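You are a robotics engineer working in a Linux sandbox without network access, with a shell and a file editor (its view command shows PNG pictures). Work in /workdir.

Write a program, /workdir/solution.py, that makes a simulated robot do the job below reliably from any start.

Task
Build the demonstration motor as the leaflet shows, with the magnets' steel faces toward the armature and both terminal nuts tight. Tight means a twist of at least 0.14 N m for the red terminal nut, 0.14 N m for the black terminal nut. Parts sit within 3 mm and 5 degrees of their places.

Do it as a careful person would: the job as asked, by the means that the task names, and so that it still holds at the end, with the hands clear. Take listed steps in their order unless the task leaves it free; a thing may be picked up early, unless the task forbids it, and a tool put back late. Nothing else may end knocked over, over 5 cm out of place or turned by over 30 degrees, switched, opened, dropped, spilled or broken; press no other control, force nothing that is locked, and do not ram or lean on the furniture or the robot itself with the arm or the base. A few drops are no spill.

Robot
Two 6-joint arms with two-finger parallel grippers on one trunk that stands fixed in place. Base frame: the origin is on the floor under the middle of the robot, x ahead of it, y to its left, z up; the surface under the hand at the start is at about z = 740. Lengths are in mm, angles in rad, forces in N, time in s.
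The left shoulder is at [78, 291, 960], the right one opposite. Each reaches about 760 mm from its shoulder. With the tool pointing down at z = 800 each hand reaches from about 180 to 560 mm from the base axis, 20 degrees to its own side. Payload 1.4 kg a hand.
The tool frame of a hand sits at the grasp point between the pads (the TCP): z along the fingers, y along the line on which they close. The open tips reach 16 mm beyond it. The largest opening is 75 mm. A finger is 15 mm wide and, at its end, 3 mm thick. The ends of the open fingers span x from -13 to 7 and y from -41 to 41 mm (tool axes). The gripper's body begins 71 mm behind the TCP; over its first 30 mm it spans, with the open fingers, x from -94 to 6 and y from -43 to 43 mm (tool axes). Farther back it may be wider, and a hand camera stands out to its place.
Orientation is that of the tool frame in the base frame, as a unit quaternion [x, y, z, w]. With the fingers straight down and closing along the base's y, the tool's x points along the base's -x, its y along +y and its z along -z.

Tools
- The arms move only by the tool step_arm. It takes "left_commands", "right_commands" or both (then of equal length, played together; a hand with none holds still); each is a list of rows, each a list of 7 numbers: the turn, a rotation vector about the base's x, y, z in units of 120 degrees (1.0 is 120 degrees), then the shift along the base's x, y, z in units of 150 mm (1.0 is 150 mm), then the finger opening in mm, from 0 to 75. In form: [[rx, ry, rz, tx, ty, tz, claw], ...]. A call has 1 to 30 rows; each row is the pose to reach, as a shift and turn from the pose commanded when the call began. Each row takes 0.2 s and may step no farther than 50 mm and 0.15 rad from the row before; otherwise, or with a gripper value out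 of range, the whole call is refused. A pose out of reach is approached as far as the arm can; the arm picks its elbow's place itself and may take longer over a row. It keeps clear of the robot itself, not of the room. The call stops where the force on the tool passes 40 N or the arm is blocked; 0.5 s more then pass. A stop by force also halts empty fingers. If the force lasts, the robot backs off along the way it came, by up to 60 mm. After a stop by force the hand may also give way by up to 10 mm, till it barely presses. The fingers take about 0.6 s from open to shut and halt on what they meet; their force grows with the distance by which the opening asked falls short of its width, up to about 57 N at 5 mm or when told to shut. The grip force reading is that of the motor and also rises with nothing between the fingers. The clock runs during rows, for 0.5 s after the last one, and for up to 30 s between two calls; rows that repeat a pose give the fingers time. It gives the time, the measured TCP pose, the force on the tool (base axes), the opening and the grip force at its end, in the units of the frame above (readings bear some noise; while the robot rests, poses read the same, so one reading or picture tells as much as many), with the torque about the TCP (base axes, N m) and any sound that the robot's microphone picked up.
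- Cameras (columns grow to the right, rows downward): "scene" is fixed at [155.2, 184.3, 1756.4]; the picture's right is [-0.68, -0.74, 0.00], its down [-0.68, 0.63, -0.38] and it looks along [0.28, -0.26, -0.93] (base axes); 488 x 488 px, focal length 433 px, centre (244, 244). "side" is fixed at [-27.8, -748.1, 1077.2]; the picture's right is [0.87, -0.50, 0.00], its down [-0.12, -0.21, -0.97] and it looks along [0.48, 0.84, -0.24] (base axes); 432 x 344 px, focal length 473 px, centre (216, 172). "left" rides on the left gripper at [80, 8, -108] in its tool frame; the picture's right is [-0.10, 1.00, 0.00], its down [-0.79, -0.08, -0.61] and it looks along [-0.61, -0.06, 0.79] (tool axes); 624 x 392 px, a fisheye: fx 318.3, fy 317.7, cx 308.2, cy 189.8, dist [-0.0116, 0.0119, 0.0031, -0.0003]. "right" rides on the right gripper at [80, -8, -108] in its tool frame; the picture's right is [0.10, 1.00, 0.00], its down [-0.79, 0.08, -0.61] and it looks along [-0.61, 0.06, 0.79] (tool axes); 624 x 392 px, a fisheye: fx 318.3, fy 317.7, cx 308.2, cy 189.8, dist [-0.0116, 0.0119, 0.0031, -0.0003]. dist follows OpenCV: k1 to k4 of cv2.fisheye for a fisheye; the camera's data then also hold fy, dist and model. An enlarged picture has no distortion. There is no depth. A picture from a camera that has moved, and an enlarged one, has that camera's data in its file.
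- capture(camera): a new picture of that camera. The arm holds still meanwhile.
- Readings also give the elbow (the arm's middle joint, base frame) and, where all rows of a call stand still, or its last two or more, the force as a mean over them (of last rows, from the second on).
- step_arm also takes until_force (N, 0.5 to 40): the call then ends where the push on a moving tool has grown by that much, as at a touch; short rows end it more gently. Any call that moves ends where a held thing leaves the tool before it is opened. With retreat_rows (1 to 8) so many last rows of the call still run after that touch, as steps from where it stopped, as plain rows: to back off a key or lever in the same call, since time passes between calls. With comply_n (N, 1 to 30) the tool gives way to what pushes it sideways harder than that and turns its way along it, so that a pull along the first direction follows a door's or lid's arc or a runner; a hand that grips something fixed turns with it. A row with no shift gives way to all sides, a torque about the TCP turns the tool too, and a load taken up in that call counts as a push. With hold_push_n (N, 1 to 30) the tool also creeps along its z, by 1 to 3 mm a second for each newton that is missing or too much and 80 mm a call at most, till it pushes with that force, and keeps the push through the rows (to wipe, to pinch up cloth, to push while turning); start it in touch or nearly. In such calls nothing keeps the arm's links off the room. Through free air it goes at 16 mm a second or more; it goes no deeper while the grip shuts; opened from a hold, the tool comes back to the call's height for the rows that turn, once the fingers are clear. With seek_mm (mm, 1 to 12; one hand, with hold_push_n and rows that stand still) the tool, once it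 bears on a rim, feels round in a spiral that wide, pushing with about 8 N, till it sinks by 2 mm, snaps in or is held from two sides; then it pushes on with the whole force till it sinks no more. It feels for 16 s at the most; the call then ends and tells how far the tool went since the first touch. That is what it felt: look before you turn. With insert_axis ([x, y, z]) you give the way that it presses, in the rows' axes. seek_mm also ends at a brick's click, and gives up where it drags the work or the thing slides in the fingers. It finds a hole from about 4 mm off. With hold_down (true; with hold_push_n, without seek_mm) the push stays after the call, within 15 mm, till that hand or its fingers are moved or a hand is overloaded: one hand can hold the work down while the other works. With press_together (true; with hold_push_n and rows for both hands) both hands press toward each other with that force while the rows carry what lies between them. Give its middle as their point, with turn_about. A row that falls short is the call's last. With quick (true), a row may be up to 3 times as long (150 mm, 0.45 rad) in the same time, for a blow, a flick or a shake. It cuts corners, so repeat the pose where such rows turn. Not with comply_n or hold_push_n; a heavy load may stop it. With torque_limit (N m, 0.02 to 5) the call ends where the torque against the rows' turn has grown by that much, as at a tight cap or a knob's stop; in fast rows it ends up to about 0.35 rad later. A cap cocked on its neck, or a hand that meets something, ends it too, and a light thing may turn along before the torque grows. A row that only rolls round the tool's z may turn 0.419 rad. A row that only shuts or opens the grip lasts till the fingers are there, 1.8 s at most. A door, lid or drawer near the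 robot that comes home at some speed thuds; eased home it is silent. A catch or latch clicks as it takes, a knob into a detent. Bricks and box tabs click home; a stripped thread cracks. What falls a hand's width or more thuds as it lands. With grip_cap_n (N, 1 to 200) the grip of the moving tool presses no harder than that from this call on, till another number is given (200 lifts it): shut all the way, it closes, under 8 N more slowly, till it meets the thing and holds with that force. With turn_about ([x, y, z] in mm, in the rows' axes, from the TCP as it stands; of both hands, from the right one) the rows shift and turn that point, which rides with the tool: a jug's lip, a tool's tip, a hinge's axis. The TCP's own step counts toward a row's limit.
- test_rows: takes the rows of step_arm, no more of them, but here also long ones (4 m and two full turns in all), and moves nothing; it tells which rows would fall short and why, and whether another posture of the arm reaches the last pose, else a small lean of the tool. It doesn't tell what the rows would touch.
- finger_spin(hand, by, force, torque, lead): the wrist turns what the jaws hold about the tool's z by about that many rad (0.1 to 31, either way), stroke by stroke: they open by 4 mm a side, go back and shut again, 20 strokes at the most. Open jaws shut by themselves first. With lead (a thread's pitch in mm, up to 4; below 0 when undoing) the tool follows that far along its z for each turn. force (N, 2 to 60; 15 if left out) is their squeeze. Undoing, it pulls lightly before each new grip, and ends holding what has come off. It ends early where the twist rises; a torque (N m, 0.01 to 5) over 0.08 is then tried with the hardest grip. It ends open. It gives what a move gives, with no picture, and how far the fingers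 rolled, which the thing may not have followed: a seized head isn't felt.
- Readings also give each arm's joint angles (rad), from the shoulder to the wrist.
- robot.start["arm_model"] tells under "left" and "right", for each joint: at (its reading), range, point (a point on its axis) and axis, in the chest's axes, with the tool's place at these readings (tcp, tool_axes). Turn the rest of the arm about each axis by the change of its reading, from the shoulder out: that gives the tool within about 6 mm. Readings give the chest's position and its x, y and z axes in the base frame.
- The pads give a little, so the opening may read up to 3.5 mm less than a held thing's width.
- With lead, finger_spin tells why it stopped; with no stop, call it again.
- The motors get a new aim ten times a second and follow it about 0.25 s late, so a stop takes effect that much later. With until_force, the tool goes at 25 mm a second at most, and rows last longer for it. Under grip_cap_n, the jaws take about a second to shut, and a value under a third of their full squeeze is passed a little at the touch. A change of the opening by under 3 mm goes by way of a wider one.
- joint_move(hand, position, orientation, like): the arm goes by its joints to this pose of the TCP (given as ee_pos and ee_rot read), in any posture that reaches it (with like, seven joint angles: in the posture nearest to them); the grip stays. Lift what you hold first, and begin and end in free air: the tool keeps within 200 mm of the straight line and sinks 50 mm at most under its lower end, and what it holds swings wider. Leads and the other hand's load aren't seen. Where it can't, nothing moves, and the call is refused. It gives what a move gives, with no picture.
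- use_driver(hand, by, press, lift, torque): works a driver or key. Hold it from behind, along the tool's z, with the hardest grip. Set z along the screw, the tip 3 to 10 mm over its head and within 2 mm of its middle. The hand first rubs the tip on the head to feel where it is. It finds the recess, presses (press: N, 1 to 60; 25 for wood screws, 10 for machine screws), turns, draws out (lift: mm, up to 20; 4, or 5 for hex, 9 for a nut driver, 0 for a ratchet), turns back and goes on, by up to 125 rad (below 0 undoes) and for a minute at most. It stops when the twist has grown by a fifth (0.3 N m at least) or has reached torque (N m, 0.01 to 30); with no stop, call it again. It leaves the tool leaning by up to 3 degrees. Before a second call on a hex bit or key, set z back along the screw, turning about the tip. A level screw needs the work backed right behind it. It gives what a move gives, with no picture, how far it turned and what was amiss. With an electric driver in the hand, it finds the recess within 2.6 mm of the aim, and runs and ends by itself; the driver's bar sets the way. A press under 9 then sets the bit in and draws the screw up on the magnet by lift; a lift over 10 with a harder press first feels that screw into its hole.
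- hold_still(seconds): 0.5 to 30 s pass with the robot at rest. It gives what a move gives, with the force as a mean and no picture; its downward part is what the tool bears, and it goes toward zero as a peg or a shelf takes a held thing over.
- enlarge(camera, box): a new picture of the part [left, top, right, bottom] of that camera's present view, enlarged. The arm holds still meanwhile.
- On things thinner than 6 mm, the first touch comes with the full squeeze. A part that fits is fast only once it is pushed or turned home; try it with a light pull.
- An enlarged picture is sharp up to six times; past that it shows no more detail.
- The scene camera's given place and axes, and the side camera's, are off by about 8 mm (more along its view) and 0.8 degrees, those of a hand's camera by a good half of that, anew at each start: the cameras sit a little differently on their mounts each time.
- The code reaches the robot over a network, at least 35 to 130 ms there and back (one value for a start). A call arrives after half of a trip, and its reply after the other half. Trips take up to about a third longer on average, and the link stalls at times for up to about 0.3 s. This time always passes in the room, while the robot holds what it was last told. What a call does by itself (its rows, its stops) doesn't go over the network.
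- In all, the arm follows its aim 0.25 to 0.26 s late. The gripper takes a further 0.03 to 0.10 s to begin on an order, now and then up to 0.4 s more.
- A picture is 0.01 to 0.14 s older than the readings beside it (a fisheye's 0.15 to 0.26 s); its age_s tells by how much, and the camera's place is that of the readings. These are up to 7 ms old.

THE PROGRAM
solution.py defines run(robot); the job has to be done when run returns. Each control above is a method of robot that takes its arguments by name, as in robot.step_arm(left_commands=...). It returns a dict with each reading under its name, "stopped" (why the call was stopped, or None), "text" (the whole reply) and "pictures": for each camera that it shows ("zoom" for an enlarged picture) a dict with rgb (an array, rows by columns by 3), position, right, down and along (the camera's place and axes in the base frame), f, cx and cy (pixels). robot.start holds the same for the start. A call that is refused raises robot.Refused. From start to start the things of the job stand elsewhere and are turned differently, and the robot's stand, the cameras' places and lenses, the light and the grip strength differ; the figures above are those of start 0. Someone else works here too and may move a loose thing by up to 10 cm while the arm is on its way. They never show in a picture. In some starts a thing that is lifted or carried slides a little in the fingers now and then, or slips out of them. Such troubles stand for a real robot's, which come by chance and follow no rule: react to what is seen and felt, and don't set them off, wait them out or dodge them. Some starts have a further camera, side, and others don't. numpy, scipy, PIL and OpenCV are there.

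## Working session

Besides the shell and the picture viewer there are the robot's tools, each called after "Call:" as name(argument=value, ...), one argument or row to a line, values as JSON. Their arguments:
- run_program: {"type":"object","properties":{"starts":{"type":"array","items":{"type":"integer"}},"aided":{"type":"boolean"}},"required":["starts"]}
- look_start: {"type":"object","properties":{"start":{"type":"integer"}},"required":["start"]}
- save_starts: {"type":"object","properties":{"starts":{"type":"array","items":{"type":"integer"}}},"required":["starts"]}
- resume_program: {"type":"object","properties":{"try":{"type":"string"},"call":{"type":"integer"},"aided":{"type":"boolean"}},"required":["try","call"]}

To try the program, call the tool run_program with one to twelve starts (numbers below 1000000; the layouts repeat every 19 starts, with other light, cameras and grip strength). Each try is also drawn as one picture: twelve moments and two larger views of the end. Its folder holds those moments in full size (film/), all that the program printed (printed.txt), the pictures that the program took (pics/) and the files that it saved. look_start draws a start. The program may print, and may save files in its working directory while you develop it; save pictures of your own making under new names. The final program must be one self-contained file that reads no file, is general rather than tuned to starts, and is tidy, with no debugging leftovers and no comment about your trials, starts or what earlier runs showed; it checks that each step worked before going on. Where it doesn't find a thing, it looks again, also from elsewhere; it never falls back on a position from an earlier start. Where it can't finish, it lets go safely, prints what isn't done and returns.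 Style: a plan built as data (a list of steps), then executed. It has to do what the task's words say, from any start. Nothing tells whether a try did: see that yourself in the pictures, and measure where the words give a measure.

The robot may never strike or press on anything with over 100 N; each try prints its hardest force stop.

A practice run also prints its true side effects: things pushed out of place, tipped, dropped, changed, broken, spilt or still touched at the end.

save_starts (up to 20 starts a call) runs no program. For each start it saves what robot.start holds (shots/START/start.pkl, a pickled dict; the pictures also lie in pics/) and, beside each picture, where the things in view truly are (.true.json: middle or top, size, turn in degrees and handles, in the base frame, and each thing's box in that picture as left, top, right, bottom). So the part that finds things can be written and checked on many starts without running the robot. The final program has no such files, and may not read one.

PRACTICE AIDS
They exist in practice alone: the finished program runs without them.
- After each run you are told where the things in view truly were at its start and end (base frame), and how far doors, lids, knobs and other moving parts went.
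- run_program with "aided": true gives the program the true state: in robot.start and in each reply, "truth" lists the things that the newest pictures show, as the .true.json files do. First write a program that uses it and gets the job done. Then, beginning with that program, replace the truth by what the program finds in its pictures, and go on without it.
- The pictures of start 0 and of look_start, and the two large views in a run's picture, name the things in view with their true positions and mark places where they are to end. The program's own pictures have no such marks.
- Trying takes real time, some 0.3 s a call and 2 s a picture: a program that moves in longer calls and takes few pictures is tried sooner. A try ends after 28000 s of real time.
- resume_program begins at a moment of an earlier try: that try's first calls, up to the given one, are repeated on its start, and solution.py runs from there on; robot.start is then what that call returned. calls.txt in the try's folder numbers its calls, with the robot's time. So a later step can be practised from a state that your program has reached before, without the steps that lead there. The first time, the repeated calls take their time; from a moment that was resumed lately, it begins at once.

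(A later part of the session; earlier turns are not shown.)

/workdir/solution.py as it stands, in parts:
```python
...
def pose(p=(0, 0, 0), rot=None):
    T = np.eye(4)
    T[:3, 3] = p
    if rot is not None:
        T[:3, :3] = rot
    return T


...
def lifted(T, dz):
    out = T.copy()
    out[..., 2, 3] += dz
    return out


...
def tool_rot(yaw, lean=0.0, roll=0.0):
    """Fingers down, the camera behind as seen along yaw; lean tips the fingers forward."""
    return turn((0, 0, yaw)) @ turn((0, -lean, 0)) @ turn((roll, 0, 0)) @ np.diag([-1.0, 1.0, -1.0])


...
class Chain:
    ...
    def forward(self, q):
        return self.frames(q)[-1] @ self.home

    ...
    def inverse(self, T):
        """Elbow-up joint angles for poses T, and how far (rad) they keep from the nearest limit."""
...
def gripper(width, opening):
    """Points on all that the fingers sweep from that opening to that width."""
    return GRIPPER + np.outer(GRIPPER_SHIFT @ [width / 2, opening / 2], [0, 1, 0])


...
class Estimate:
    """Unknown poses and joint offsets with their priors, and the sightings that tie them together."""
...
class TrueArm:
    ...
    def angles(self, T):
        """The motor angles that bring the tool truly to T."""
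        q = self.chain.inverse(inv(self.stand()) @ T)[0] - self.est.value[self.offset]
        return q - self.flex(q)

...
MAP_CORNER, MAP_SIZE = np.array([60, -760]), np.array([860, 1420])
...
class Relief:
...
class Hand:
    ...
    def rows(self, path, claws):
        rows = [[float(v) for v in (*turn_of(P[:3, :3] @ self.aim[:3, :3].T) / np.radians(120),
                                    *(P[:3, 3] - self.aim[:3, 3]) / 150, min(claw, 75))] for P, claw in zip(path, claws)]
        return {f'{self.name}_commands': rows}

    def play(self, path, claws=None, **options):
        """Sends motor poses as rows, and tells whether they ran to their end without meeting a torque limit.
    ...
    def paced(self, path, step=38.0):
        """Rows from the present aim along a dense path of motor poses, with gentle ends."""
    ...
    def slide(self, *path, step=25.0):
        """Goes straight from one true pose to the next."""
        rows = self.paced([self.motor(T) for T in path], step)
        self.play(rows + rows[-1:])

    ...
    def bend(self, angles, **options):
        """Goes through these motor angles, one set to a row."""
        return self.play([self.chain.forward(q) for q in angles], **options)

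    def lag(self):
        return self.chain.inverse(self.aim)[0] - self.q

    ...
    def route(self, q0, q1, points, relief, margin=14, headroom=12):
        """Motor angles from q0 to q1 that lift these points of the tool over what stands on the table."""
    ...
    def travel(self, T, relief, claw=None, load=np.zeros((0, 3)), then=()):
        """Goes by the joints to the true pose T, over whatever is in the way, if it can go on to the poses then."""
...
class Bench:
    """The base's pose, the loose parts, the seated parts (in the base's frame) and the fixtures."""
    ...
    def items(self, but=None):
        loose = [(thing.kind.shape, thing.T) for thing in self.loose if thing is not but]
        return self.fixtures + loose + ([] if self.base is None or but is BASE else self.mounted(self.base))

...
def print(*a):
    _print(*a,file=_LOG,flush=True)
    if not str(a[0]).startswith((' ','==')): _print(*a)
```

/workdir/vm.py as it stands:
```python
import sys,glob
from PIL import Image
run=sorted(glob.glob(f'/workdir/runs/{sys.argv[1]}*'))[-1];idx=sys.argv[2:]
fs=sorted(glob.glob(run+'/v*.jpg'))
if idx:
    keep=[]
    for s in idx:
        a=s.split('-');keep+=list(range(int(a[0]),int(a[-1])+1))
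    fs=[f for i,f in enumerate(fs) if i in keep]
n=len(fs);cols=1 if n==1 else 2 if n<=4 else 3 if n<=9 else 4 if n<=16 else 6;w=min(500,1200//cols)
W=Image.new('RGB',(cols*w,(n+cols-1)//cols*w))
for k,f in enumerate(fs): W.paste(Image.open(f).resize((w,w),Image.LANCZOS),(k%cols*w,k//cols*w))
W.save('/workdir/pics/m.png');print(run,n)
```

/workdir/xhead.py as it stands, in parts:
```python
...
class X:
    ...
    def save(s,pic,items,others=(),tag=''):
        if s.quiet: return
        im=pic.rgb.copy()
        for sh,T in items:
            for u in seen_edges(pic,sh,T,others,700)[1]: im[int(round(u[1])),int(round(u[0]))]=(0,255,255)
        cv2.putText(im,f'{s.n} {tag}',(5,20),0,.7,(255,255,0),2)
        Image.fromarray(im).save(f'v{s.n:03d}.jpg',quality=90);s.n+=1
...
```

```bash
cd /workdir && ls runs | tail -2 && cut -c1-150 runs/022_start43/log.txt | head -110
```

```text
021_start38
022_start43
== find the kit and calibrate the arms t0 cpu1
  survey v0 base (array([368. , -12.5]), 10) ['arme 587,222', 'post 465,237', 'post 465,176', 'redt 440,-237', 'blut 563,-104', 'brur 636,34', 'brur 4
  calib left v1 w0.71 s0.78 n420 
  calib left v2 w0.78 s0.85 n420 
  calib left v3 w0.77 s0.84 n420 
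  calib left v4 w0.83 s0.89 n420 
  calib right v5 w0.69 s0.77 n420 
  calib right v6 w0.76 s0.84 n420 
  calib right v7 w0.76 s0.84 n420 
  calib right v8 w0.83 s0.88 n420 
  survey v9 base (array([371.6, -22. ]), 9) ['arme 591,208', 'post 471,225', 'post 471,165', 'redt 441,-245', 'blut 564,-114', 'brur 454,-182', 'brur 
== set the base within reach t65 cpu19
== stand a post in the slot by the studs t65 cpu20
  part v10 w0.61 s0.68 n156 (array([473. , 222.8, 744.8]), array([1.9, 1.8, 0.9, 0.3, 0.1, 0.2]))
  down err [ 0.5 -0.9  1.1]
 took post left z[ 0.3 -0.  -1. ] w7.9 op7.9 cost0.2 final True slack[-0.6  0.  -0.1  0.  -0.3  0. ] t88
  held v11 w0.59 s0.77 n117 [ 0.  -0.1  0.2  0.6  0.2  0.2] op7.9 0.58 0.59
  base v12 w0.75 s0.80 n420 [-0.9 -0.6  0.   0.1  0.1 -0.2]
   ins L1985 off[0 0] at[-0.9 -1.6  4.8] rot[-0.4 -0.3  0.3] top4.9
  held v13 w0.47 s0.73 n117 [-0.2  0.   0.3 -0.   0.1 -0.1] op7.9 0.46 0.47
  base v14 w0.75 s0.81 n420 [ 0.5 -0.2  0.2  0.1  0.3  0.1]
   ins L1992 off[0 0] at[ 1.  -1.2  0.5] rot[-0.2 -0.2  0.1] top0.6
   ins L1994 off[0 0] at[ 0.7  0.5 -6.8] rot[-0.1  0.   0.1] top-6.7
   ins L1998 off[0 0] at[ -0.2  -0.5 -11.2] rot[0.1 0.  0.2] top-11.1
  base v15 w0.75 s0.81 n420 [0.4 0.5 0.  0.2 0.  0.1]
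  seat v16 w0.40 s0.66 n156 (array([ 0.1,  0. ,  0.8,  0.5,  0. , -0. ]), True)
== stand a post in the other slot t113 cpu22
  part v17 w0.59 s0.64 n141 (array([472.4, 165.2, 744.5]), array([ 0.4, -1.9,  0.5,  0.3, -0.4, -0.8]))
  down err [-0.8 -0.2 -1.9]
 took post left z[-0.  0. -1.] w7.9 op7.4 cost0.0 final True slack[ 1.2  0.   4.4 -0.  -0.1 -0. ] t127
  held v18 w0.37 s0.69 n107 [-0.1 -0.   0.  -0.3  0.9 -0.2] op7.4 0.37 0.37
  base v19 w0.79 s0.82 n420 [-0.9  0.   0.6  0.1 -0.1 -0.1]
   ins L1985 off[0 0] at[4.2 2.5 5.6] rot[ 0.4 -0.7 -0.1] top5.8
  held v20 w0.37 s0.72 n101 [-1.9 -0.3  1.6  0.3 -1.5  0. ] op7.4 0.32 0.37 0.30
  base v21 w0.80 s0.83 n401 [ 0.3 -0.3  0.   0.1 -0.2 -0. ]
   ins L1985 off[0 0] at[3.1 1.4 4.8] rot[ 0.4 -0.3  0.1] top4.9
  held v22 w0.31 s0.70 n100 [ 0.5  0.1 -0.4 -0.1  0.3 -0.1] op7.4 0.31 0.30
  base v23 w0.81 s0.83 n420 [-0.8 -0.3 -0.7  0.2 -0.  -0. ]
   ins L1992 off[0 0] at[ 0.6 -1.   2.1] rot[-0.5 -0.3  0. ] top2.2
   ins L1994 off[0 0] at[ 0.6 -1.2  2.3] rot[ 0.  -0.2  0. ] top2.3
   ins L1985 off[0.6 0. ] at[2.1 1.8 6.4] rot[-0.2  0.1  0. ] top6.4
  held v24 w0.32 s0.70 n104 [ 1.3  0.3 -1.  -0.1  1.6 -0.4] op7.4 0.27 0.32 0.32
  base v25 w0.81 s0.84 n420 [ 1.1  0.2  0.3  0.1 -0.1  0. ]
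   ins L1985 off[0.  0.6] at[2.6 0.6 6.7] rot[ 0.1 -0.3  0.1] top6.7
  held v26 w0.30 s0.65 n100 [-0.1  0.   0.2 -0.   0.  -0. ] op7.4 0.30 0.30
  base v27 w0.81 s0.83 n420 [-0.4 -0.2  0.2  0.1 -0.2 -0.1]
   ins L1992 off[0.  0.6] at[-0.4  0.1 -7. ] rot[-0.1 -0.3  0.1] top-7.0
   ins L1998 off[0.  0.6] at[  1.3   0.4 -11. ] rot[-0.  -0.2  0.2] top-11.0
  base v28 w0.76 s0.78 n384 [ 1.4  2.1  0.6  0.3 -0.1  0.3]
  seat v29 w0.42 s0.66 n139 (array([ 0. , -0.2,  0.4, -0.2,  0.1,  0.3]), True)
== lay the armature in the posts t170 cpu24
  part v30 w0.57 s0.68 n401 (array([593. , 207.6, 773.7]), array([ 0.8,  1.5, -0.2, -0. ,  0.2, -0.5]))
  down err [ 1.3 -0.6  2.6]
 took armature left z[ 0.3  0.  -0.9] w40.0 op39.5 cost0.2 final True slack[-0.1  0.  -1.3  0.  -0.2  0. ] t184
  held v31 w0.46 s0.64 n366 [ 0.3 -0.   0.6 -0.  -0.2 -0.2] op39.5 0.46 0.46
  base v32 w0.87 s0.90 n420 [-1.3 -1.9  0.6  0.   0.1 -0.2]
   ins L1985 off[0 0] at[ 0.7 -1.9  5. ] rot[-0.1  0.3 -0.1] top5.7
  held v33 w0.47 s0.65 n366 [-0.   0.   0.1  0.  -0.  -0. ] op39.5 0.46 0.47
  base v34 w0.85 s0.88 n420 [ 0.4 -1.   0.   0.1 -0.1 -0.1]
   ins L1992 off[0 0] at[-1.3  2.  -3.7] rot[-0.3  0.2  0. ] top-3.9
   ins L1998 off[0 0] at[-0.2  4.7 -9.6] rot[-0.   0.2  0.1] top-10.4
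  base v35 w0.84 s0.88 n420 [ 1.3  1.7  0.2  0.1 -0.1  0.3]
  seat v36 w0.47 s0.57 n420 (array([-0.9,  0.4,  0.2,  0.2,  0.2, -0. ]), True)
== stand the blue magnet at S t205 cpu26
  part v37 w0.68 s0.71 n299 (array([ 563.2, -115.3,  740.1]), array([ 0.4,  1.3,  0.2, -0.1, -0.2,  0.6]))
  down err [-0.  -0.1 -0.6]
 took blue magnet right z[ 0.3  0.4 -0.9] w35.6 op35.7 cost1.8 final True slack[ 0.7  0.   0.9  0.  -0.2  0. ] t224
  held v38 w0.43 s0.71 n261 [-0.8  0.  -0.   0.2  0.4 -0.3] op35.7 0.43 0.43
  base v39 w0.71 s0.75 n257 [-0.6  0.5  0.4 -0.  -0.2 -0.2]
   ins L1985 off[0 0] at[ 2.4 -1.4  4.1] rot[-0.  -0.2  0.6] top4.2
  held v40 w0.70 s0.93 n124 [-0.1  0.  -0.3  0.  -1.8  0. ] op35.7 0.69 0.70
  base v41 w0.56 s0.68 n148 [ 1.3  0.1 -1.7  0.6  0.2  0. ]
   ins L1985 off[0 0] at[ 2.2 -1.5  4.7] rot[ 0.  -0.   0.4] top4.7
  held v42 w0.75 s0.96 n64 [-0.2  0.   0.2 -0.  -0.2 -0. ] op35.7 0.74 0.75
  base v43 w0.54 s0.64 n132 [-1.4 -2.8  0.9 -0.4  0.4  0.4]
   ins L1985 off[0.6 0. ] at[-1.  -2.1  6.5] rot[-0.4 -0.2  0.5] top6.6
  held v44 w0.73 s0.93 n132 [ 0.3 -0.1 -0.3  0.1  0.1 -0. ] op35.7 0.73 0.73
  base v45 w0.49 s0.64 n139 [ 1.2  2.4 -1.5  0.4  0.2 -0.3]
   ins L1992 off[0.6 0. ] at[-1.3 -2.3  1.2] rot[-0.2  0.2 -0.2] top1.2
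   ins L1994 off[0.6 0. ] at[-1.7 -1.2  1. ] rot[-0.8  0.5  0.1] top1.2
   ins L1985 off[0.  0.6] at[ 2.2 -3.6  4.7] rot[-0.  -0.1  0.7] top4.7
  held v46 w0.79 s0.94 n65 [-0.2  0.1  0.3 -0.  -0.   0. ] op35.7 0.76 0.79
  base v47 w0.51 s0.60 n122 [-1.  -3.   0.9 -0.4  0.5  0.4]
   ins L1985 off[-0.6  0. ] at[ 0.3 -1.3  6.4] rot[-0.4  0.3  0.2] top6.5
  held v48 w0.69 s0.92 n131 [ 0.2 -0.  -0.3  0.   0.  -0. ] op35.7 0.69 0.64
  base v49 w0.54 s0.64 n137 [-0.  -1.9  0.5  0.9  0.7  0.3]
   ins L1985 off[-0.  -0.6] at[ 0.7 -3.1  5.8] rot[-0.3  0.2  0.5] top6.0
  held v50 w0.66 s0.93 n129 [ 0. -0. -0.  0.  0.  0.] op35.7 0.66 0.58
  base v51 w0.45 s0.67 n157 [ 0.4  3.8 -0.2 -0.1  0.  -1.1]
   ins L1985 off[0 0] at[ 2.8 -1.3  5.4] rot[-0.1 -0.2  0.6] top5.4
  held v52 w0.72 s0.93 n124 [-0.1  0.   0.2  0.  -0.1 -0. ] op35.7 0.72 0.71
  base v53 w0.54 s0.67 n145 [ 0.2  1.7 -2.2  0.6  0.2  0.3]
   ins L1985 off[1.1 0. ] at[ 0.1 -1.   4.1] rot[ 0.2 -0.3  0.7] top4.2
  held v54 w0.76 s0.95 n121 [-0.1 -0.   0.1 -0.   0.   0. ] op35.7 0.76 0.75
  base v55 w0.49 s0.65 n147 [ 0.4 -0.3 -1.6  0.4  0.1  0. ]
   ins L1992 off[1.1 0. ] at[-1.4 -1.2  1.5] rot[-0.2  0.2  0. ] top1.6
   ins L1994 off[1.1 0. ] at[-2.2 -1.4  1.3] rot[-0.7  0.5 -0.2] top1.5
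   ins L1985 off[0.7 0.9] at[ 0.7 -3.   5. ] rot[-0.4  0.1  0.3] top5.1
  held v56 w0.77 s0.93 n66 [-0.   0.   0.1  0.   0.   0. ] op35.7 0.76 0.77
  base v57 w0.51 s0.60 n122 [-0.9 -3.2  0.7 -0.2  0.6  0.5]
   ins L1985 off[-0.2  1.1] at[ 1.6 -4.6  7.8] rot[-0.   0.2  0.7] top7.9
  held v58 w0.71 s0.92 n134 [ 0.3 -0.  -0.4 -0.1  0.  -0. ] op35.7 0.71 0.71
  base v59 w0.55 s0.71 n138 [ 0.3  2.3 -0.5 -0.  -0.3 -1.1]
   ins L1992 off[-0.2  1.1] at[ 1.  -0.3  0.5] rot[-0.2 -0.3 -0.2] top0.6
   ins L1994 off[-0.2  1.1] at[-0.1 -1.6  0.6] rot[-0.8 -0.1 -0.2] top0.7
   ins L1985 off[-1.   0.5] at[ 2.4 -1.7  4.7] rot[-0.2 -0.3  0.1] top4.8
  held v60 w0.76 s0.94 n65 [-0.3  0.1  0.3  0.  -0.1 -0. ] op35.7 0.74 0.76
  base v61 w0.51 s0.64 n128 [ 1.7  0.5 -1.4  0.6  0.1  0.4]
   ins L1985 off[-1.  -0.5] at[ 1.2 -0.9  6.4] rot[-0.3  0.1  0.5] top6.5
  held v62 w0.75 s0.94 n123 [-0.1 -0.   0.1 -0.  -0.  -0. ] op35.7 0.75 0.73
```

```bash
cd /workdir && python3 vm.py 022 17 18 20 38-43; grep -nE "^==|took|survey|put_down|^[a-z]" runs/022_start43/log.txt | cut -c1-250 | sed -n 12,60p; grep -n -i "test_rows" runs/022_start43/calls.txt | tail -3 | cut -c1-300
```

```text
/workdir/runs/022_start43 9
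67: took blue magnet right z[ 0.3  0.4 -0.9] w35.6 op35.7 cost1.8 final True slack[ 0.7  0.   0.9  0.  -0.2  0. ] t224
120:stand the blue magnet at S: the blue magnet does not go into its seat
121: put_down
123:stand the blue magnet at S: the right arm does not reach there
124: put_down
128:  survey v71 base (array([371.6, -22. ]), 9) ['redt 441,-245', 'blut 369,-373', 'brur 453,-182', 'redt 561,-329', 'blat 551,-177'] wanted ['brush holder']
131: took blue magnet right z[ 0. -0. -1.] w35.6 op35.7 cost1.3 final True slack[-0.5  0.  -0.3  0.  -0.1  0. ] t396
141:== stand the red magnet at N t417 cpu48
144: took red magnet right z[ 0.2  0.1 -1. ] w35.6 op35.9 cost2.2 final True slack[ 0.  -0.   0.9  0.  -0.3  0. ] t430
154:== put a brush holder on the minus stud t451 cpu49
157: took brush holder right z[-0.  0. -1.] w16.0 op14.9 cost0.9 final True slack[-0.1  0.  -0.9  0.  -0.4  0. ] t464
168:== put a brush holder on the plus stud t488 cpu50
169:put a brush holder on the plus stud: no grip reaches the brush holder
170:put a brush holder on the plus stud: the right arm does not reach there
171:put a brush holder on the plus stud: the right arm does not reach there
172:put a brush holder on the plus stud: the right arm does not reach there
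173:put a brush holder on the plus stud: the right arm does not reach there
174:put a brush holder on the plus stud: the right arm does not reach there
175:== let go t505 cpu51
176:let go: the right arm does not reach there
177:let go: the right arm does not reach there
178:let go: the right arm does not reach there
179:let go: the right arm does not reach there
180:let go: the right arm does not reach there
181:let go: the right arm does not reach there
295:295 517.1 s test_rows
298:298 520.0 s test_rows
301:301 523.2 s test_rows
```

View /workdir/pics/m.png

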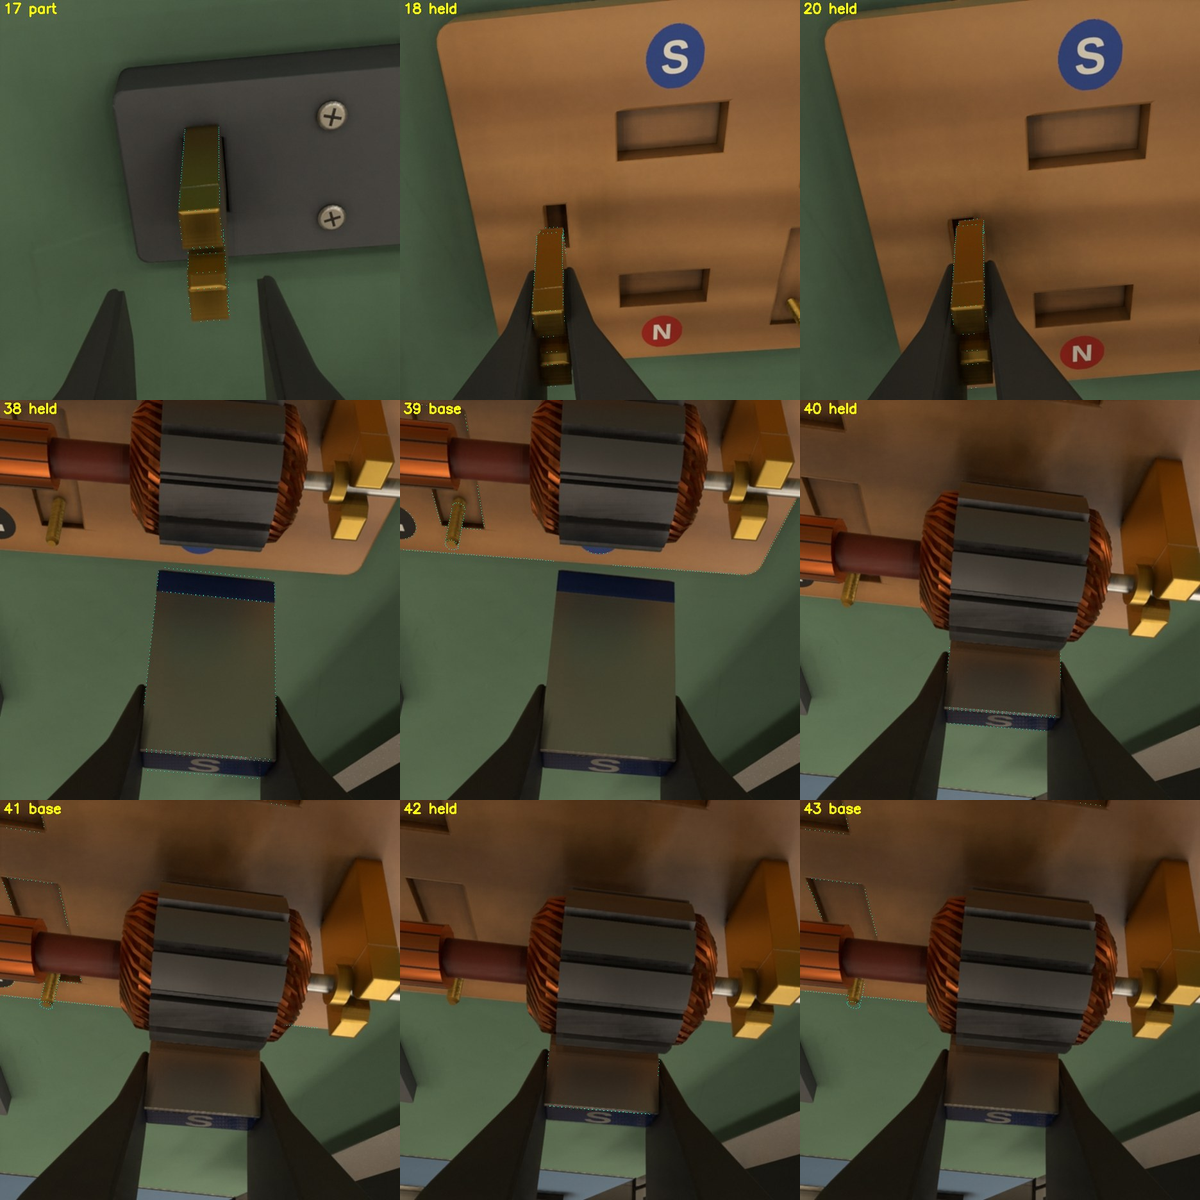

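```bash
cd /workdir && python3 - <<'EOF'
from PIL import Image
a=Image.open('runs/022_start43/v009.jpg');b=Image.open('runs/022_start43/v071.jpg')
W=Image.new('RGB',(1200,600));W.paste(a.resize((600,600),Image.LANCZOS),(0,0));W.paste(b.resize((600,600),Image.LANCZOS),(600,0));W.save('pics/m.png')
EOF
sed -n '11p;122,140p;158,167p' runs/022_start43/log.txt | cut -c1-220
```

```text
  survey v9 base (array([371.6, -22. ]), 9) ['arme 591,208', 'post 471,225', 'post 471,165', 'redt 441,-245', 'blut 564,-114', 'brur 454,-182', 'brur 638,21', 'redt 561,-329', 'blat 551,-177'] wanted []
  held v68 w0.41 s0.74 n260 [ 0.4 -0.  -0.5 -0.1  0.  -0. ] op35.7 0.41 0.41
stand the blue magnet at S: the right arm does not reach there
 put_down
  held v69 w0.42 s0.71 n262 [ 0.  0. -0.  0. -0.  0.] op35.7 0.38 0.42
  held v70 w0.64 s0.70 n262 [ 0.9  0.1 -1.1  0.   0.5  0.1] op35.7 0.63 0.64
  down err [-1.3 -0.   1. ]
  survey v71 base (array([371.6, -22. ]), 9) ['redt 441,-245', 'blut 369,-373', 'brur 453,-182', 'redt 561,-329', 'blat 551,-177'] wanted ['brush holder']
  part v72 w0.60 s0.68 n299 (array([ 368.5, -374.9,  741.2]), array([-0.3,  1.4,  1.3,  0. ,  0.2, -0.2]))
  down err [1.4 0.4 0.8]
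 took blue magnet right z[ 0. -0. -1.] w35.6 op35.7 cost1.3 final True slack[-0.5  0.  -0.3  0.  -0.1  0. ] t396
  held v73 w0.51 s0.74 n281 [-1.2  0.  -0.4  0.2  1.1 -0.1] op35.7 0.50 0.51
  base v74 w0.79 s0.85 n420 [ 1.7  1.6  0.  -0.2 -0.3  0.2]
   ins L1985 off[0 0] at[ 2.2 -2.5  5.6] rot[ 0.  -0.2  0.5] top5.7
  held v75 w0.38 s0.69 n168 [ 0.1 -0.  -0.  -0.1  0.2 -0. ] op35.7 0.36 0.38
  base v76 w0.71 s0.74 n311 [-0.4 -1.6  0.8 -0.5 -0.2 -0.4]
   ins L1992 off[0 0] at[-0.2  0.1 -5.3] rot[ 0.2 -0.2  0. ] top-5.2
   ins L1998 off[0 0] at[ 0.7 -0.9 -8.9] rot[-0.1 -0.1  0.2] top-8.8
  base v77 w0.71 s0.74 n347 [-0.9  0.4  0.8 -0.3  0.2  0.1]
  seat v78 w0.61 s0.87 n166 (array([ 0. ,  2.7, -1.1,  2.2,  0.4,  0.1]), True)
  held v87 w0.72 s0.82 n182 [ 0.8 -0.  -0.6  0.3  0.4  0.2] op14.9 0.70 0.72
  base v88 w0.78 s0.84 n245 [ 0.1  0.9 -0.8  0.5  0.1  0.3]
   ins L1985 off[0 0] at[ 2.3 -4.4  7.1] rot[-0.3 -0.1  1. ] top7.2
  held v89 w0.67 s0.84 n173 [ 0.  -0.  -0.1  0.1  0.1  0. ] op14.9 0.67 0.67
  base v90 w0.74 s0.82 n231 [ 1.5 -1.1  0.2  0.1 -0.2 -0.2]
   ins L1992 off[0 0] at[ 1.1  0.2 -4.7] rot[-0.2 -0.   0.2] top-4.6
   ins L1998 off[0 0] at[  0.6  -0.4 -20.1] rot[-0.  -0.2  0. ] top-20.1
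   ins L2000 off[0 0] at[  0.4  -0.6 -23.2] rot[-0.2  0.1 -0.1] top-23.1
  base v91 w0.70 s0.76 n259 [-1.5  0.6  0.1 -0.3  0.1  0. ]
  seat v92 w0.65 s0.69 n124 (array([-0.4, -0.7, -0.6, -0.8,  0.2, -0.5]), True)
```

View /workdir/pics/m.png

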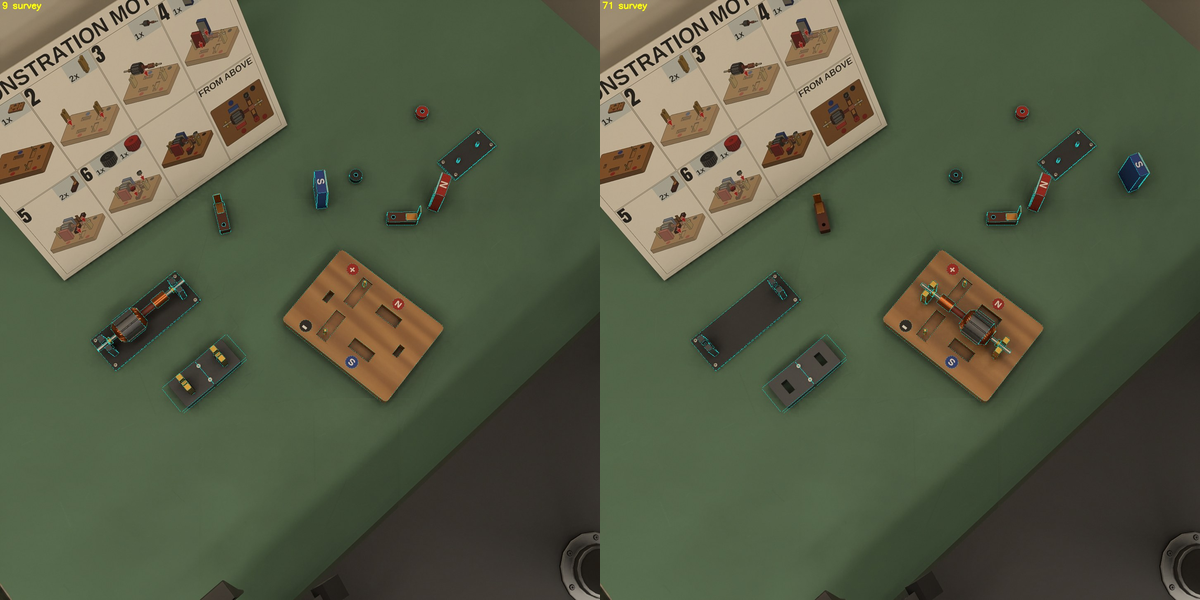

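```bash
cd /workdir && tail -8 runs/022_start43/calls.txt; ls runs/022_start43/pics | head -5; cat > xr.py <<'EOF'


import pickle
np.set_printoptions(precision=2,suppress=True,linewidth=170)
class Proxy:
    def __init__(s,r,start): s.r=r;s.start=dict(start,**{k:v for k,v in r.start.items() if k!='pictures'})
    def __getattr__(s,k): return getattr(s.r,k)
def run(robot):
    st=pickle.load(open('/workdir/data/scene24.pkl','rb'))['start'];robot=Proxy(robot,st);print(robot.start['chest position'],st['chest position'])
    H=Hand(robot,'right',Estimate());print(H.q,H.reading[:3,3])
    T=pose(H.chain.foot + [126, H.side * 32, -25], tool_rot(H.side * 1.55))
    path=H.route(H.q,H.arm.angles(T),gripper(0,40),Relief([]));rows=H.paced([H.chain.forward(q) for q in path])
    print(len(rows),H.arm.angles(T));t=robot.test_rows(**H.rows(rows[:30],[30]*30))['text'];print(t[:900])
    print(np.array([np.r_[r[:3,3],H.chain.inverse(r)[0]] for r in rows])[::2])
EOF
cat src/*.py xr.py > solution.py
```

```text
294 516.9 s step_arm
295 517.1 s test_rows
296 518.9 s step_arm
297 519.9 s step_arm
298 520.0 s test_rows
299 521.8 s step_arm
300 523.0 s step_arm
301 523.2 s test_rows
000_left.json
000_left.png
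000_right.json
000_right.png
000_scene.json
```

Call:
resume_program(
  try="022_start43",
  call=300,
)

```text
start 43: the program ran to its end; ended at 523 s after 1 calls; force stops 0; side effects: none; picture: runs/023_start43/film.png
truly, at the start (base frame, mm): motor base middle [373.0, -17.0, 760.0], turned 10.0 degrees; armature middle [590.0, 215.0, 774.0], turned -90.0 degrees; bearing post middle [470.0, 230.0, 771.0], turned -90.0 degrees; red field magnet middle [446.0, -239.0, 770.0], turned -62.0 degrees; brush holder middle [639.0, 28.0, 762.0], turned -117.0 degrees; bearing post middle [470.0, 170.0, 771.0], turned -90.0 degrees; blue field magnet middle [567.0, -108.0, 770.0], turned 146.0 degrees; brush holder middle [457.0, -177.0, 762.0], turned 140.0 degrees; red terminal nut middle [567.0, -323.0, 747.0], turned 13.0 degrees; black terminal nut middle [555.0, -171.0, 747.0], turned 3.0 degrees
truly, at the end (base frame, mm): motor base middle [373.0, -17.0, 760.0], turned 10.0 degrees; armature middle [372.0, -18.0, 796.0], turned 10.0 degrees; bearing post middle [436.0, -6.0, 777.0], turned -170.0 degrees; red field magnet middle [357.0, -53.0, 783.0], turned 10.0 degrees; brush holder middle [639.0, 28.0, 762.0], turned -117.0 degrees; bearing post middle [310.0, -28.0, 777.0], turned -170.0 degrees; blue field magnet middle [346.0, 11.0, 783.0], turned -170.0 degrees; brush holder middle [402.0, 20.0, 781.0], turned -171.0 degrees; red terminal nut middle [567.0, -323.0, 747.0], turned 13.0 degrees; black terminal nut middle [555.0, -171.0, 747.0], turned 3.0 degrees; leaflet middle [801.0, 54.0, 873.0], turned -93.0 degrees
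[0.0, -0.1, 960.0] [0.0, -0.2, 959.9]
[ 0.84  1.02  0.52  1.52  1.59 -0.93] [407.8  34.9 924.8]
28 [-0.54 -0.49  2.37  1.26  1.57  1.01]
right hand would fall short: row 27, 28 (row 27: the arm would meet the robot's body; short by 7.0 mm and 2.932 rad; another posture of the arm reaches the last pose)
[[ 411.81   22.89  929.32    0.82    0.99    0.56    1.51    1.59   -0.89]
 [ 423.66  -25.82  946.53    0.72    0.88    0.69    1.5     1.58   -0.75]
 [ 427.49  -74.13  961.75    0.61    0.77    0.83    1.48    1.58   -0.6 ]
 [ 423.48 -120.53  974.58    0.51    0.66    0.96    1.46    1.58   -0.46]
 [ 412.76 -163.86  984.9     0.41    0.55    1.1     1.44    1.58   -0.32]
 [ 396.29 -203.12  992.48    0.31    0.43    1.24    1.42    1.58   -0.17]
 [ 375.15 -237.59  997.17    0.2     0.32    1.37    1.4     1.58   -0.03]
 [ 350.45 -266.64  998.74    0.1     0.21    1.51    1.38    1.58    0.11]
 [ 323.46 -290.06  997.09   -0.      0.1     1.65    1.36    1.58    0.26]
 [ 295.41 -307.99  992.22   -0.1    -0.01    1.79    1.34    1.58    0.4 ]
 [ 267.38 -320.72  984.1    -0.21   -0.12    1.92    1.32    1.57    0.54]
 [ 240.29 -328.7   972.75   -0.31   -0.24    2.06    1.3     1.57    0.69]
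 [ 215.05 -332.41  958.07   -0.41   -0.35    2.2     1.28    1.57    0.83]
 [ 192.19 -332.81  940.31   -0.51   -0.46    2.33    1.26    1.57    0.98]]
```

```bash
cd /workdir && cat > xa.py <<'EOF'


np.set_printoptions(precision=2,suppress=True,linewidth=170)
def run(robot):
    b=Bench(robot);rel=Relief([],np.full(MAP_SIZE,75,np.uint8));rng=np.random.default_rng(0)
    for H,O in ((b.hands[1],b.hands[0]),):
        O.travel(pose(O.chain.foot+[170,O.side*40,-15],tool_rot(O.side*1.55)),rel)
        for p,yaw,lean in (((350,0,850),.3,0.),((400,-60,850),1.5,.4),((450,-300,850),-1,0.)):
            T=pose(p,tool_rot(yaw,lean));H.travel(lifted(T,40),rel,0);H.slide(lifted(T,20),step=10);lag=H.lag()
            lead=H.lead(T,np.zeros(3));goal=H.arm.angles(T);print('lead',np.degrees(lead))
            for k in range(3):
                H.bend([goal+lag+h*lead for h in (14,18,18,*np.arange(16.5,3,-1.5))]);lag=H.lag();start=H.q
                e0=np.degrees(start-goal-4.5*lead)
                H.bend([start+s*(goal-start)+lag for s in (.2,.4,.6,.8,.9,1,1,1)]);l2=H.lag();e=(H.tool-T)[:3,3]
                H.play([H.aim]*10);e2=(H.tool-T)[:3,3]
                H.bend([H.arm.angles(lifted(T,h))+lag for h in np.arange(-.6,-5,-.6)]);e3=(H.tool-lifted(T,-4.8))[:3,3]
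                print(' lag',np.degrees(lag),'dlag',np.degrees(l2-lag),'err',e,'wait',e2,'down',e3)
                H.slide(lifted(T,10),step=6)
            for k in range(2):
                H.slide(lifted(T,20),step=10);H.slide(T,step=3);u=H.chain.inverse(H.aim)[0];es=[]
                for i in range(9):
                    es.append(np.linalg.norm((H.tool-T)[:3,3]));u=u+goal-H.q;H.bend([u,u])
                print(' integ',np.array(es))
EOF
cat src/*.py xa.py > solution.py
```

```text
(no output)
```

Call:
run_program(
  starts=[43],
  aided=true,
)

```text
start 43: the program ran to its end; ended at 204 s after 122 calls; force stops 0; side effects: none; picture: runs/024_start43/film.png
truly, at the start (base frame, mm): motor base middle [373.0, -17.0, 760.0], turned 10.0 degrees; armature middle [590.0, 215.0, 774.0], turned -90.0 degrees; bearing post middle [470.0, 230.0, 771.0], turned -90.0 degrees; red field magnet middle [446.0, -239.0, 770.0], turned -62.0 degrees; brush holder middle [639.0, 28.0, 762.0], turned -117.0 degrees; bearing post middle [470.0, 170.0, 771.0], turned -90.0 degrees; blue field magnet middle [567.0, -108.0, 770.0], turned 146.0 degrees; brush holder middle [457.0, -177.0, 762.0], turned 140.0 degrees; red terminal nut middle [567.0, -323.0, 747.0], turned 13.0 degrees; black terminal nut middle [555.0, -171.0, 747.0], turned 3.0 degrees
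truly, at the end (base frame, mm): motor base middle [373.0, -17.0, 760.0], turned 10.0 degrees; armature middle [590.0, 215.0, 774.0], turned -90.0 degrees; bearing post middle [470.0, 230.0, 771.0], turned -90.0 degrees; red field magnet middle [446.0, -239.0, 770.0], turned -62.0 degrees; brush holder middle [639.0, 28.0, 762.0], turned -117.0 degrees; bearing post middle [470.0, 170.0, 771.0], turned -90.0 degrees; blue field magnet middle [567.0, -108.0, 770.0], turned 146.0 degrees; brush holder middle [457.0, -177.0, 762.0], turned 140.0 degrees; red terminal nut middle [567.0, -323.0, 747.0], turned 13.0 degrees; black terminal nut middle [555.0, -171.0, 747.0], turned 3.0 degrees
lead [-0.05 -0.05 -0.14  0.19 -0.05  0.05]
 lag [ 0.16  0.28 -0.3   0.03  0.33  0.03] dlag [-0.05 -0.11  0.52 -0.41 -0.14 -0.33] err [0.5  0.86 1.32] wait [0.5  0.85 1.23] down [-0.03  0.92  2.33]
 lag [ 0.08  0.16  0.   -0.42 -0.    0.01] dlag [ 0.02  0.21  0.2  -0.1  -0.08 -0.04] err [0.99 0.65 2.23] wait [0.89 0.65 2.13] down [1.07 1.22 4.02]
 lag [ 0.24  0.05  0.27 -0.69  0.28 -0.02] dlag [-0.02  0.04  0.09  0.25  0.01 -0.19] err [0.98 1.53 0.42] wait [0.88 1.53 0.42] down [0.76 1.71 2.82]
 integ [3.95 0.79 1.74 2.86 4.07 2.46 1.48 0.6  1.68]
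 integ [3.84 0.61 1.59 1.39 2.79 1.17 2.09 2.06 0.86]
lead [ 0.05 -0.08 -0.12  0.2  -0.05 -0.05]
 lag [-0.1   0.47  0.08 -0.22  0.17  0.14] dlag [ 0.2   0.07  0.04 -0.19  0.31  0.11] err [ 0.05 -0.58  0.68] wait [ 0.05 -0.68  0.68] down [ 0.33 -0.79  1.28]
 lag [-0.06  0.58  0.08 -0.33  0.22  0.04] dlag [ 0.15 -0.29  0.39 -0.51  0.25  0.12] err [-0.04 -0.37 -0.41] wait [-1.05 -0.98 -2.09] down [ 0.11 -0.8  -0.01]
 lag [-0.11  0.29  0.47 -0.85  0.36  0.33] dlag [ 0.15  0.12 -0.47  0.6  -0.03 -0.11] err [ 0.52 -0.89 -1.02] wait [ 0.32 -1.39 -1.71] down [ 1.19 -0.21  0.46]
 integ [4.11 1.21 1.33 0.96 1.56 0.57 0.64 2.21 1.48]
 integ [5.97 1.75 1.5  1.56 1.1  1.11 1.02 0.89 1.48]
lead [ 0.05 -0.07 -0.12  0.19 -0.05  0.05]
 lag [ 0.07  0.29  0.63 -0.82  0.25 -0.22] dlag [ 0.03 -0.11 -0.32  0.13  0.01  0.1 ] err [-1.31 -0.02 -1.96] wait [-1.41 -0.12 -2.06] down [-1.05  0.29 -0.86]
 lag [ 0.    0.69  0.11 -0.41  0.27 -0.21] dlag [ 0.17  0.53 -0.75  0.58  0.1   0.07] err [-0.63 -0.71  0.44] wait [-0.74 -0.81  0.34] down [-1.63 -0.91 -2.36]
 lag [ 0.07  0.68  0.18 -0.57  0.22 -0.09] dlag [ 0.01 -0.33  0.17  0.01  0.07 -0.02] err [ 0.58  0.18 -1.48] wait [ 0.48  0.18 -1.58] down [ 0.05 -0.22 -1.48]
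 integ [4.82 0.81 2.99 2.6  1.21 1.89 1.5  1.97 1.08]
 integ [4.97 0.49 2.03 1.63 0.81 0.68 0.85 0.84 0.71]
```

```bash
cd /workdir; ls; wc -l src/*.py; cat mk.sh
```

```text
__pycache__
an4.py
an7.py
cal.pkl
cal1.py
cal2.py
cal3.py
cal4.py
cal5.py
cal7.pkl
data
dbg.py
dev.py
exp1.py
exp2.py
exp3.py
exp4.py
exp7.py
exphead.py
fing.py
fing2.py
geo.py
lay.py
mk.sh
mont.py
parts1.py
pics
rect.py
runs
shots
solution.py
src
start0
t1.py
t2.out
t2.py
t3.py
t4.py
t5.py
t6.py
t7.py
t8.py
t8b.py
t9.py
vm.py
x5.py
x6.py
x7.py
x8.py
xa.py
xhead.py
xr.py
   157 src/a_kin.py
   369 src/b_shape.py
   191 src/c_parts.py
   133 src/d_calib.py
    38 src/d_relief.py
   155 src/d_search.py
   271 src/e_hand.py
   184 src/f_plan.py
   189 src/g_bench.py
   412 src/h_work.py
    57 src/i_run.py
  2156 total
#!/bin/sh
# mk.sh: final build; mk.sh d: with debug log
cd /workdir && cat src/*.py > solution.py && { [ -z "$1" ] || cat dbg.py >> solution.py; } && python3 -m py_compile solution.py
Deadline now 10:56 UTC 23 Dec
Run 012: magnet pocket 8 deep OK. seek_mm=9 (push 6) seated magnet 2/3 from 2-3mm off. Dead band systematic (reversal up->down: +2-3mm outward, z lag 3.5). Vertical stiffness ~0.4N/mm. Left arm would not go down at (230,0) (keeps clear of robot) -> use test_rows / model the stand. Post left the fingers during many taps/spirals (cause unknown).
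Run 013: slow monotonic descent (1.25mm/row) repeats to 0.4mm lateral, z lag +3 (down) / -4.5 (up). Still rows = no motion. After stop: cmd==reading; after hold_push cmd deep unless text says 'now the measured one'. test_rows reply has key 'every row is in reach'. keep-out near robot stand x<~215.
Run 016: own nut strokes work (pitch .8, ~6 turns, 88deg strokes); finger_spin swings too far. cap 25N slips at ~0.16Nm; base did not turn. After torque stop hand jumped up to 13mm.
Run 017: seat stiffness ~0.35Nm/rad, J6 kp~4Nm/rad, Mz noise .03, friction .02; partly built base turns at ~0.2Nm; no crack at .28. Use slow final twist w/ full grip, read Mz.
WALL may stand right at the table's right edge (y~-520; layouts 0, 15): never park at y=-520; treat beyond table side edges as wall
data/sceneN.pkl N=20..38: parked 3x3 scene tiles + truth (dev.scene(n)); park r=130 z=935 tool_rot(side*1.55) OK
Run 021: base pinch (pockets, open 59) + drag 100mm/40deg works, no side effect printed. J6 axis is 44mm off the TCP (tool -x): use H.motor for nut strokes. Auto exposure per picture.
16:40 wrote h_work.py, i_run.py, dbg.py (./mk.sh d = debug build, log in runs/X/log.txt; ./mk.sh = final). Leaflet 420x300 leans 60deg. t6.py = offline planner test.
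```

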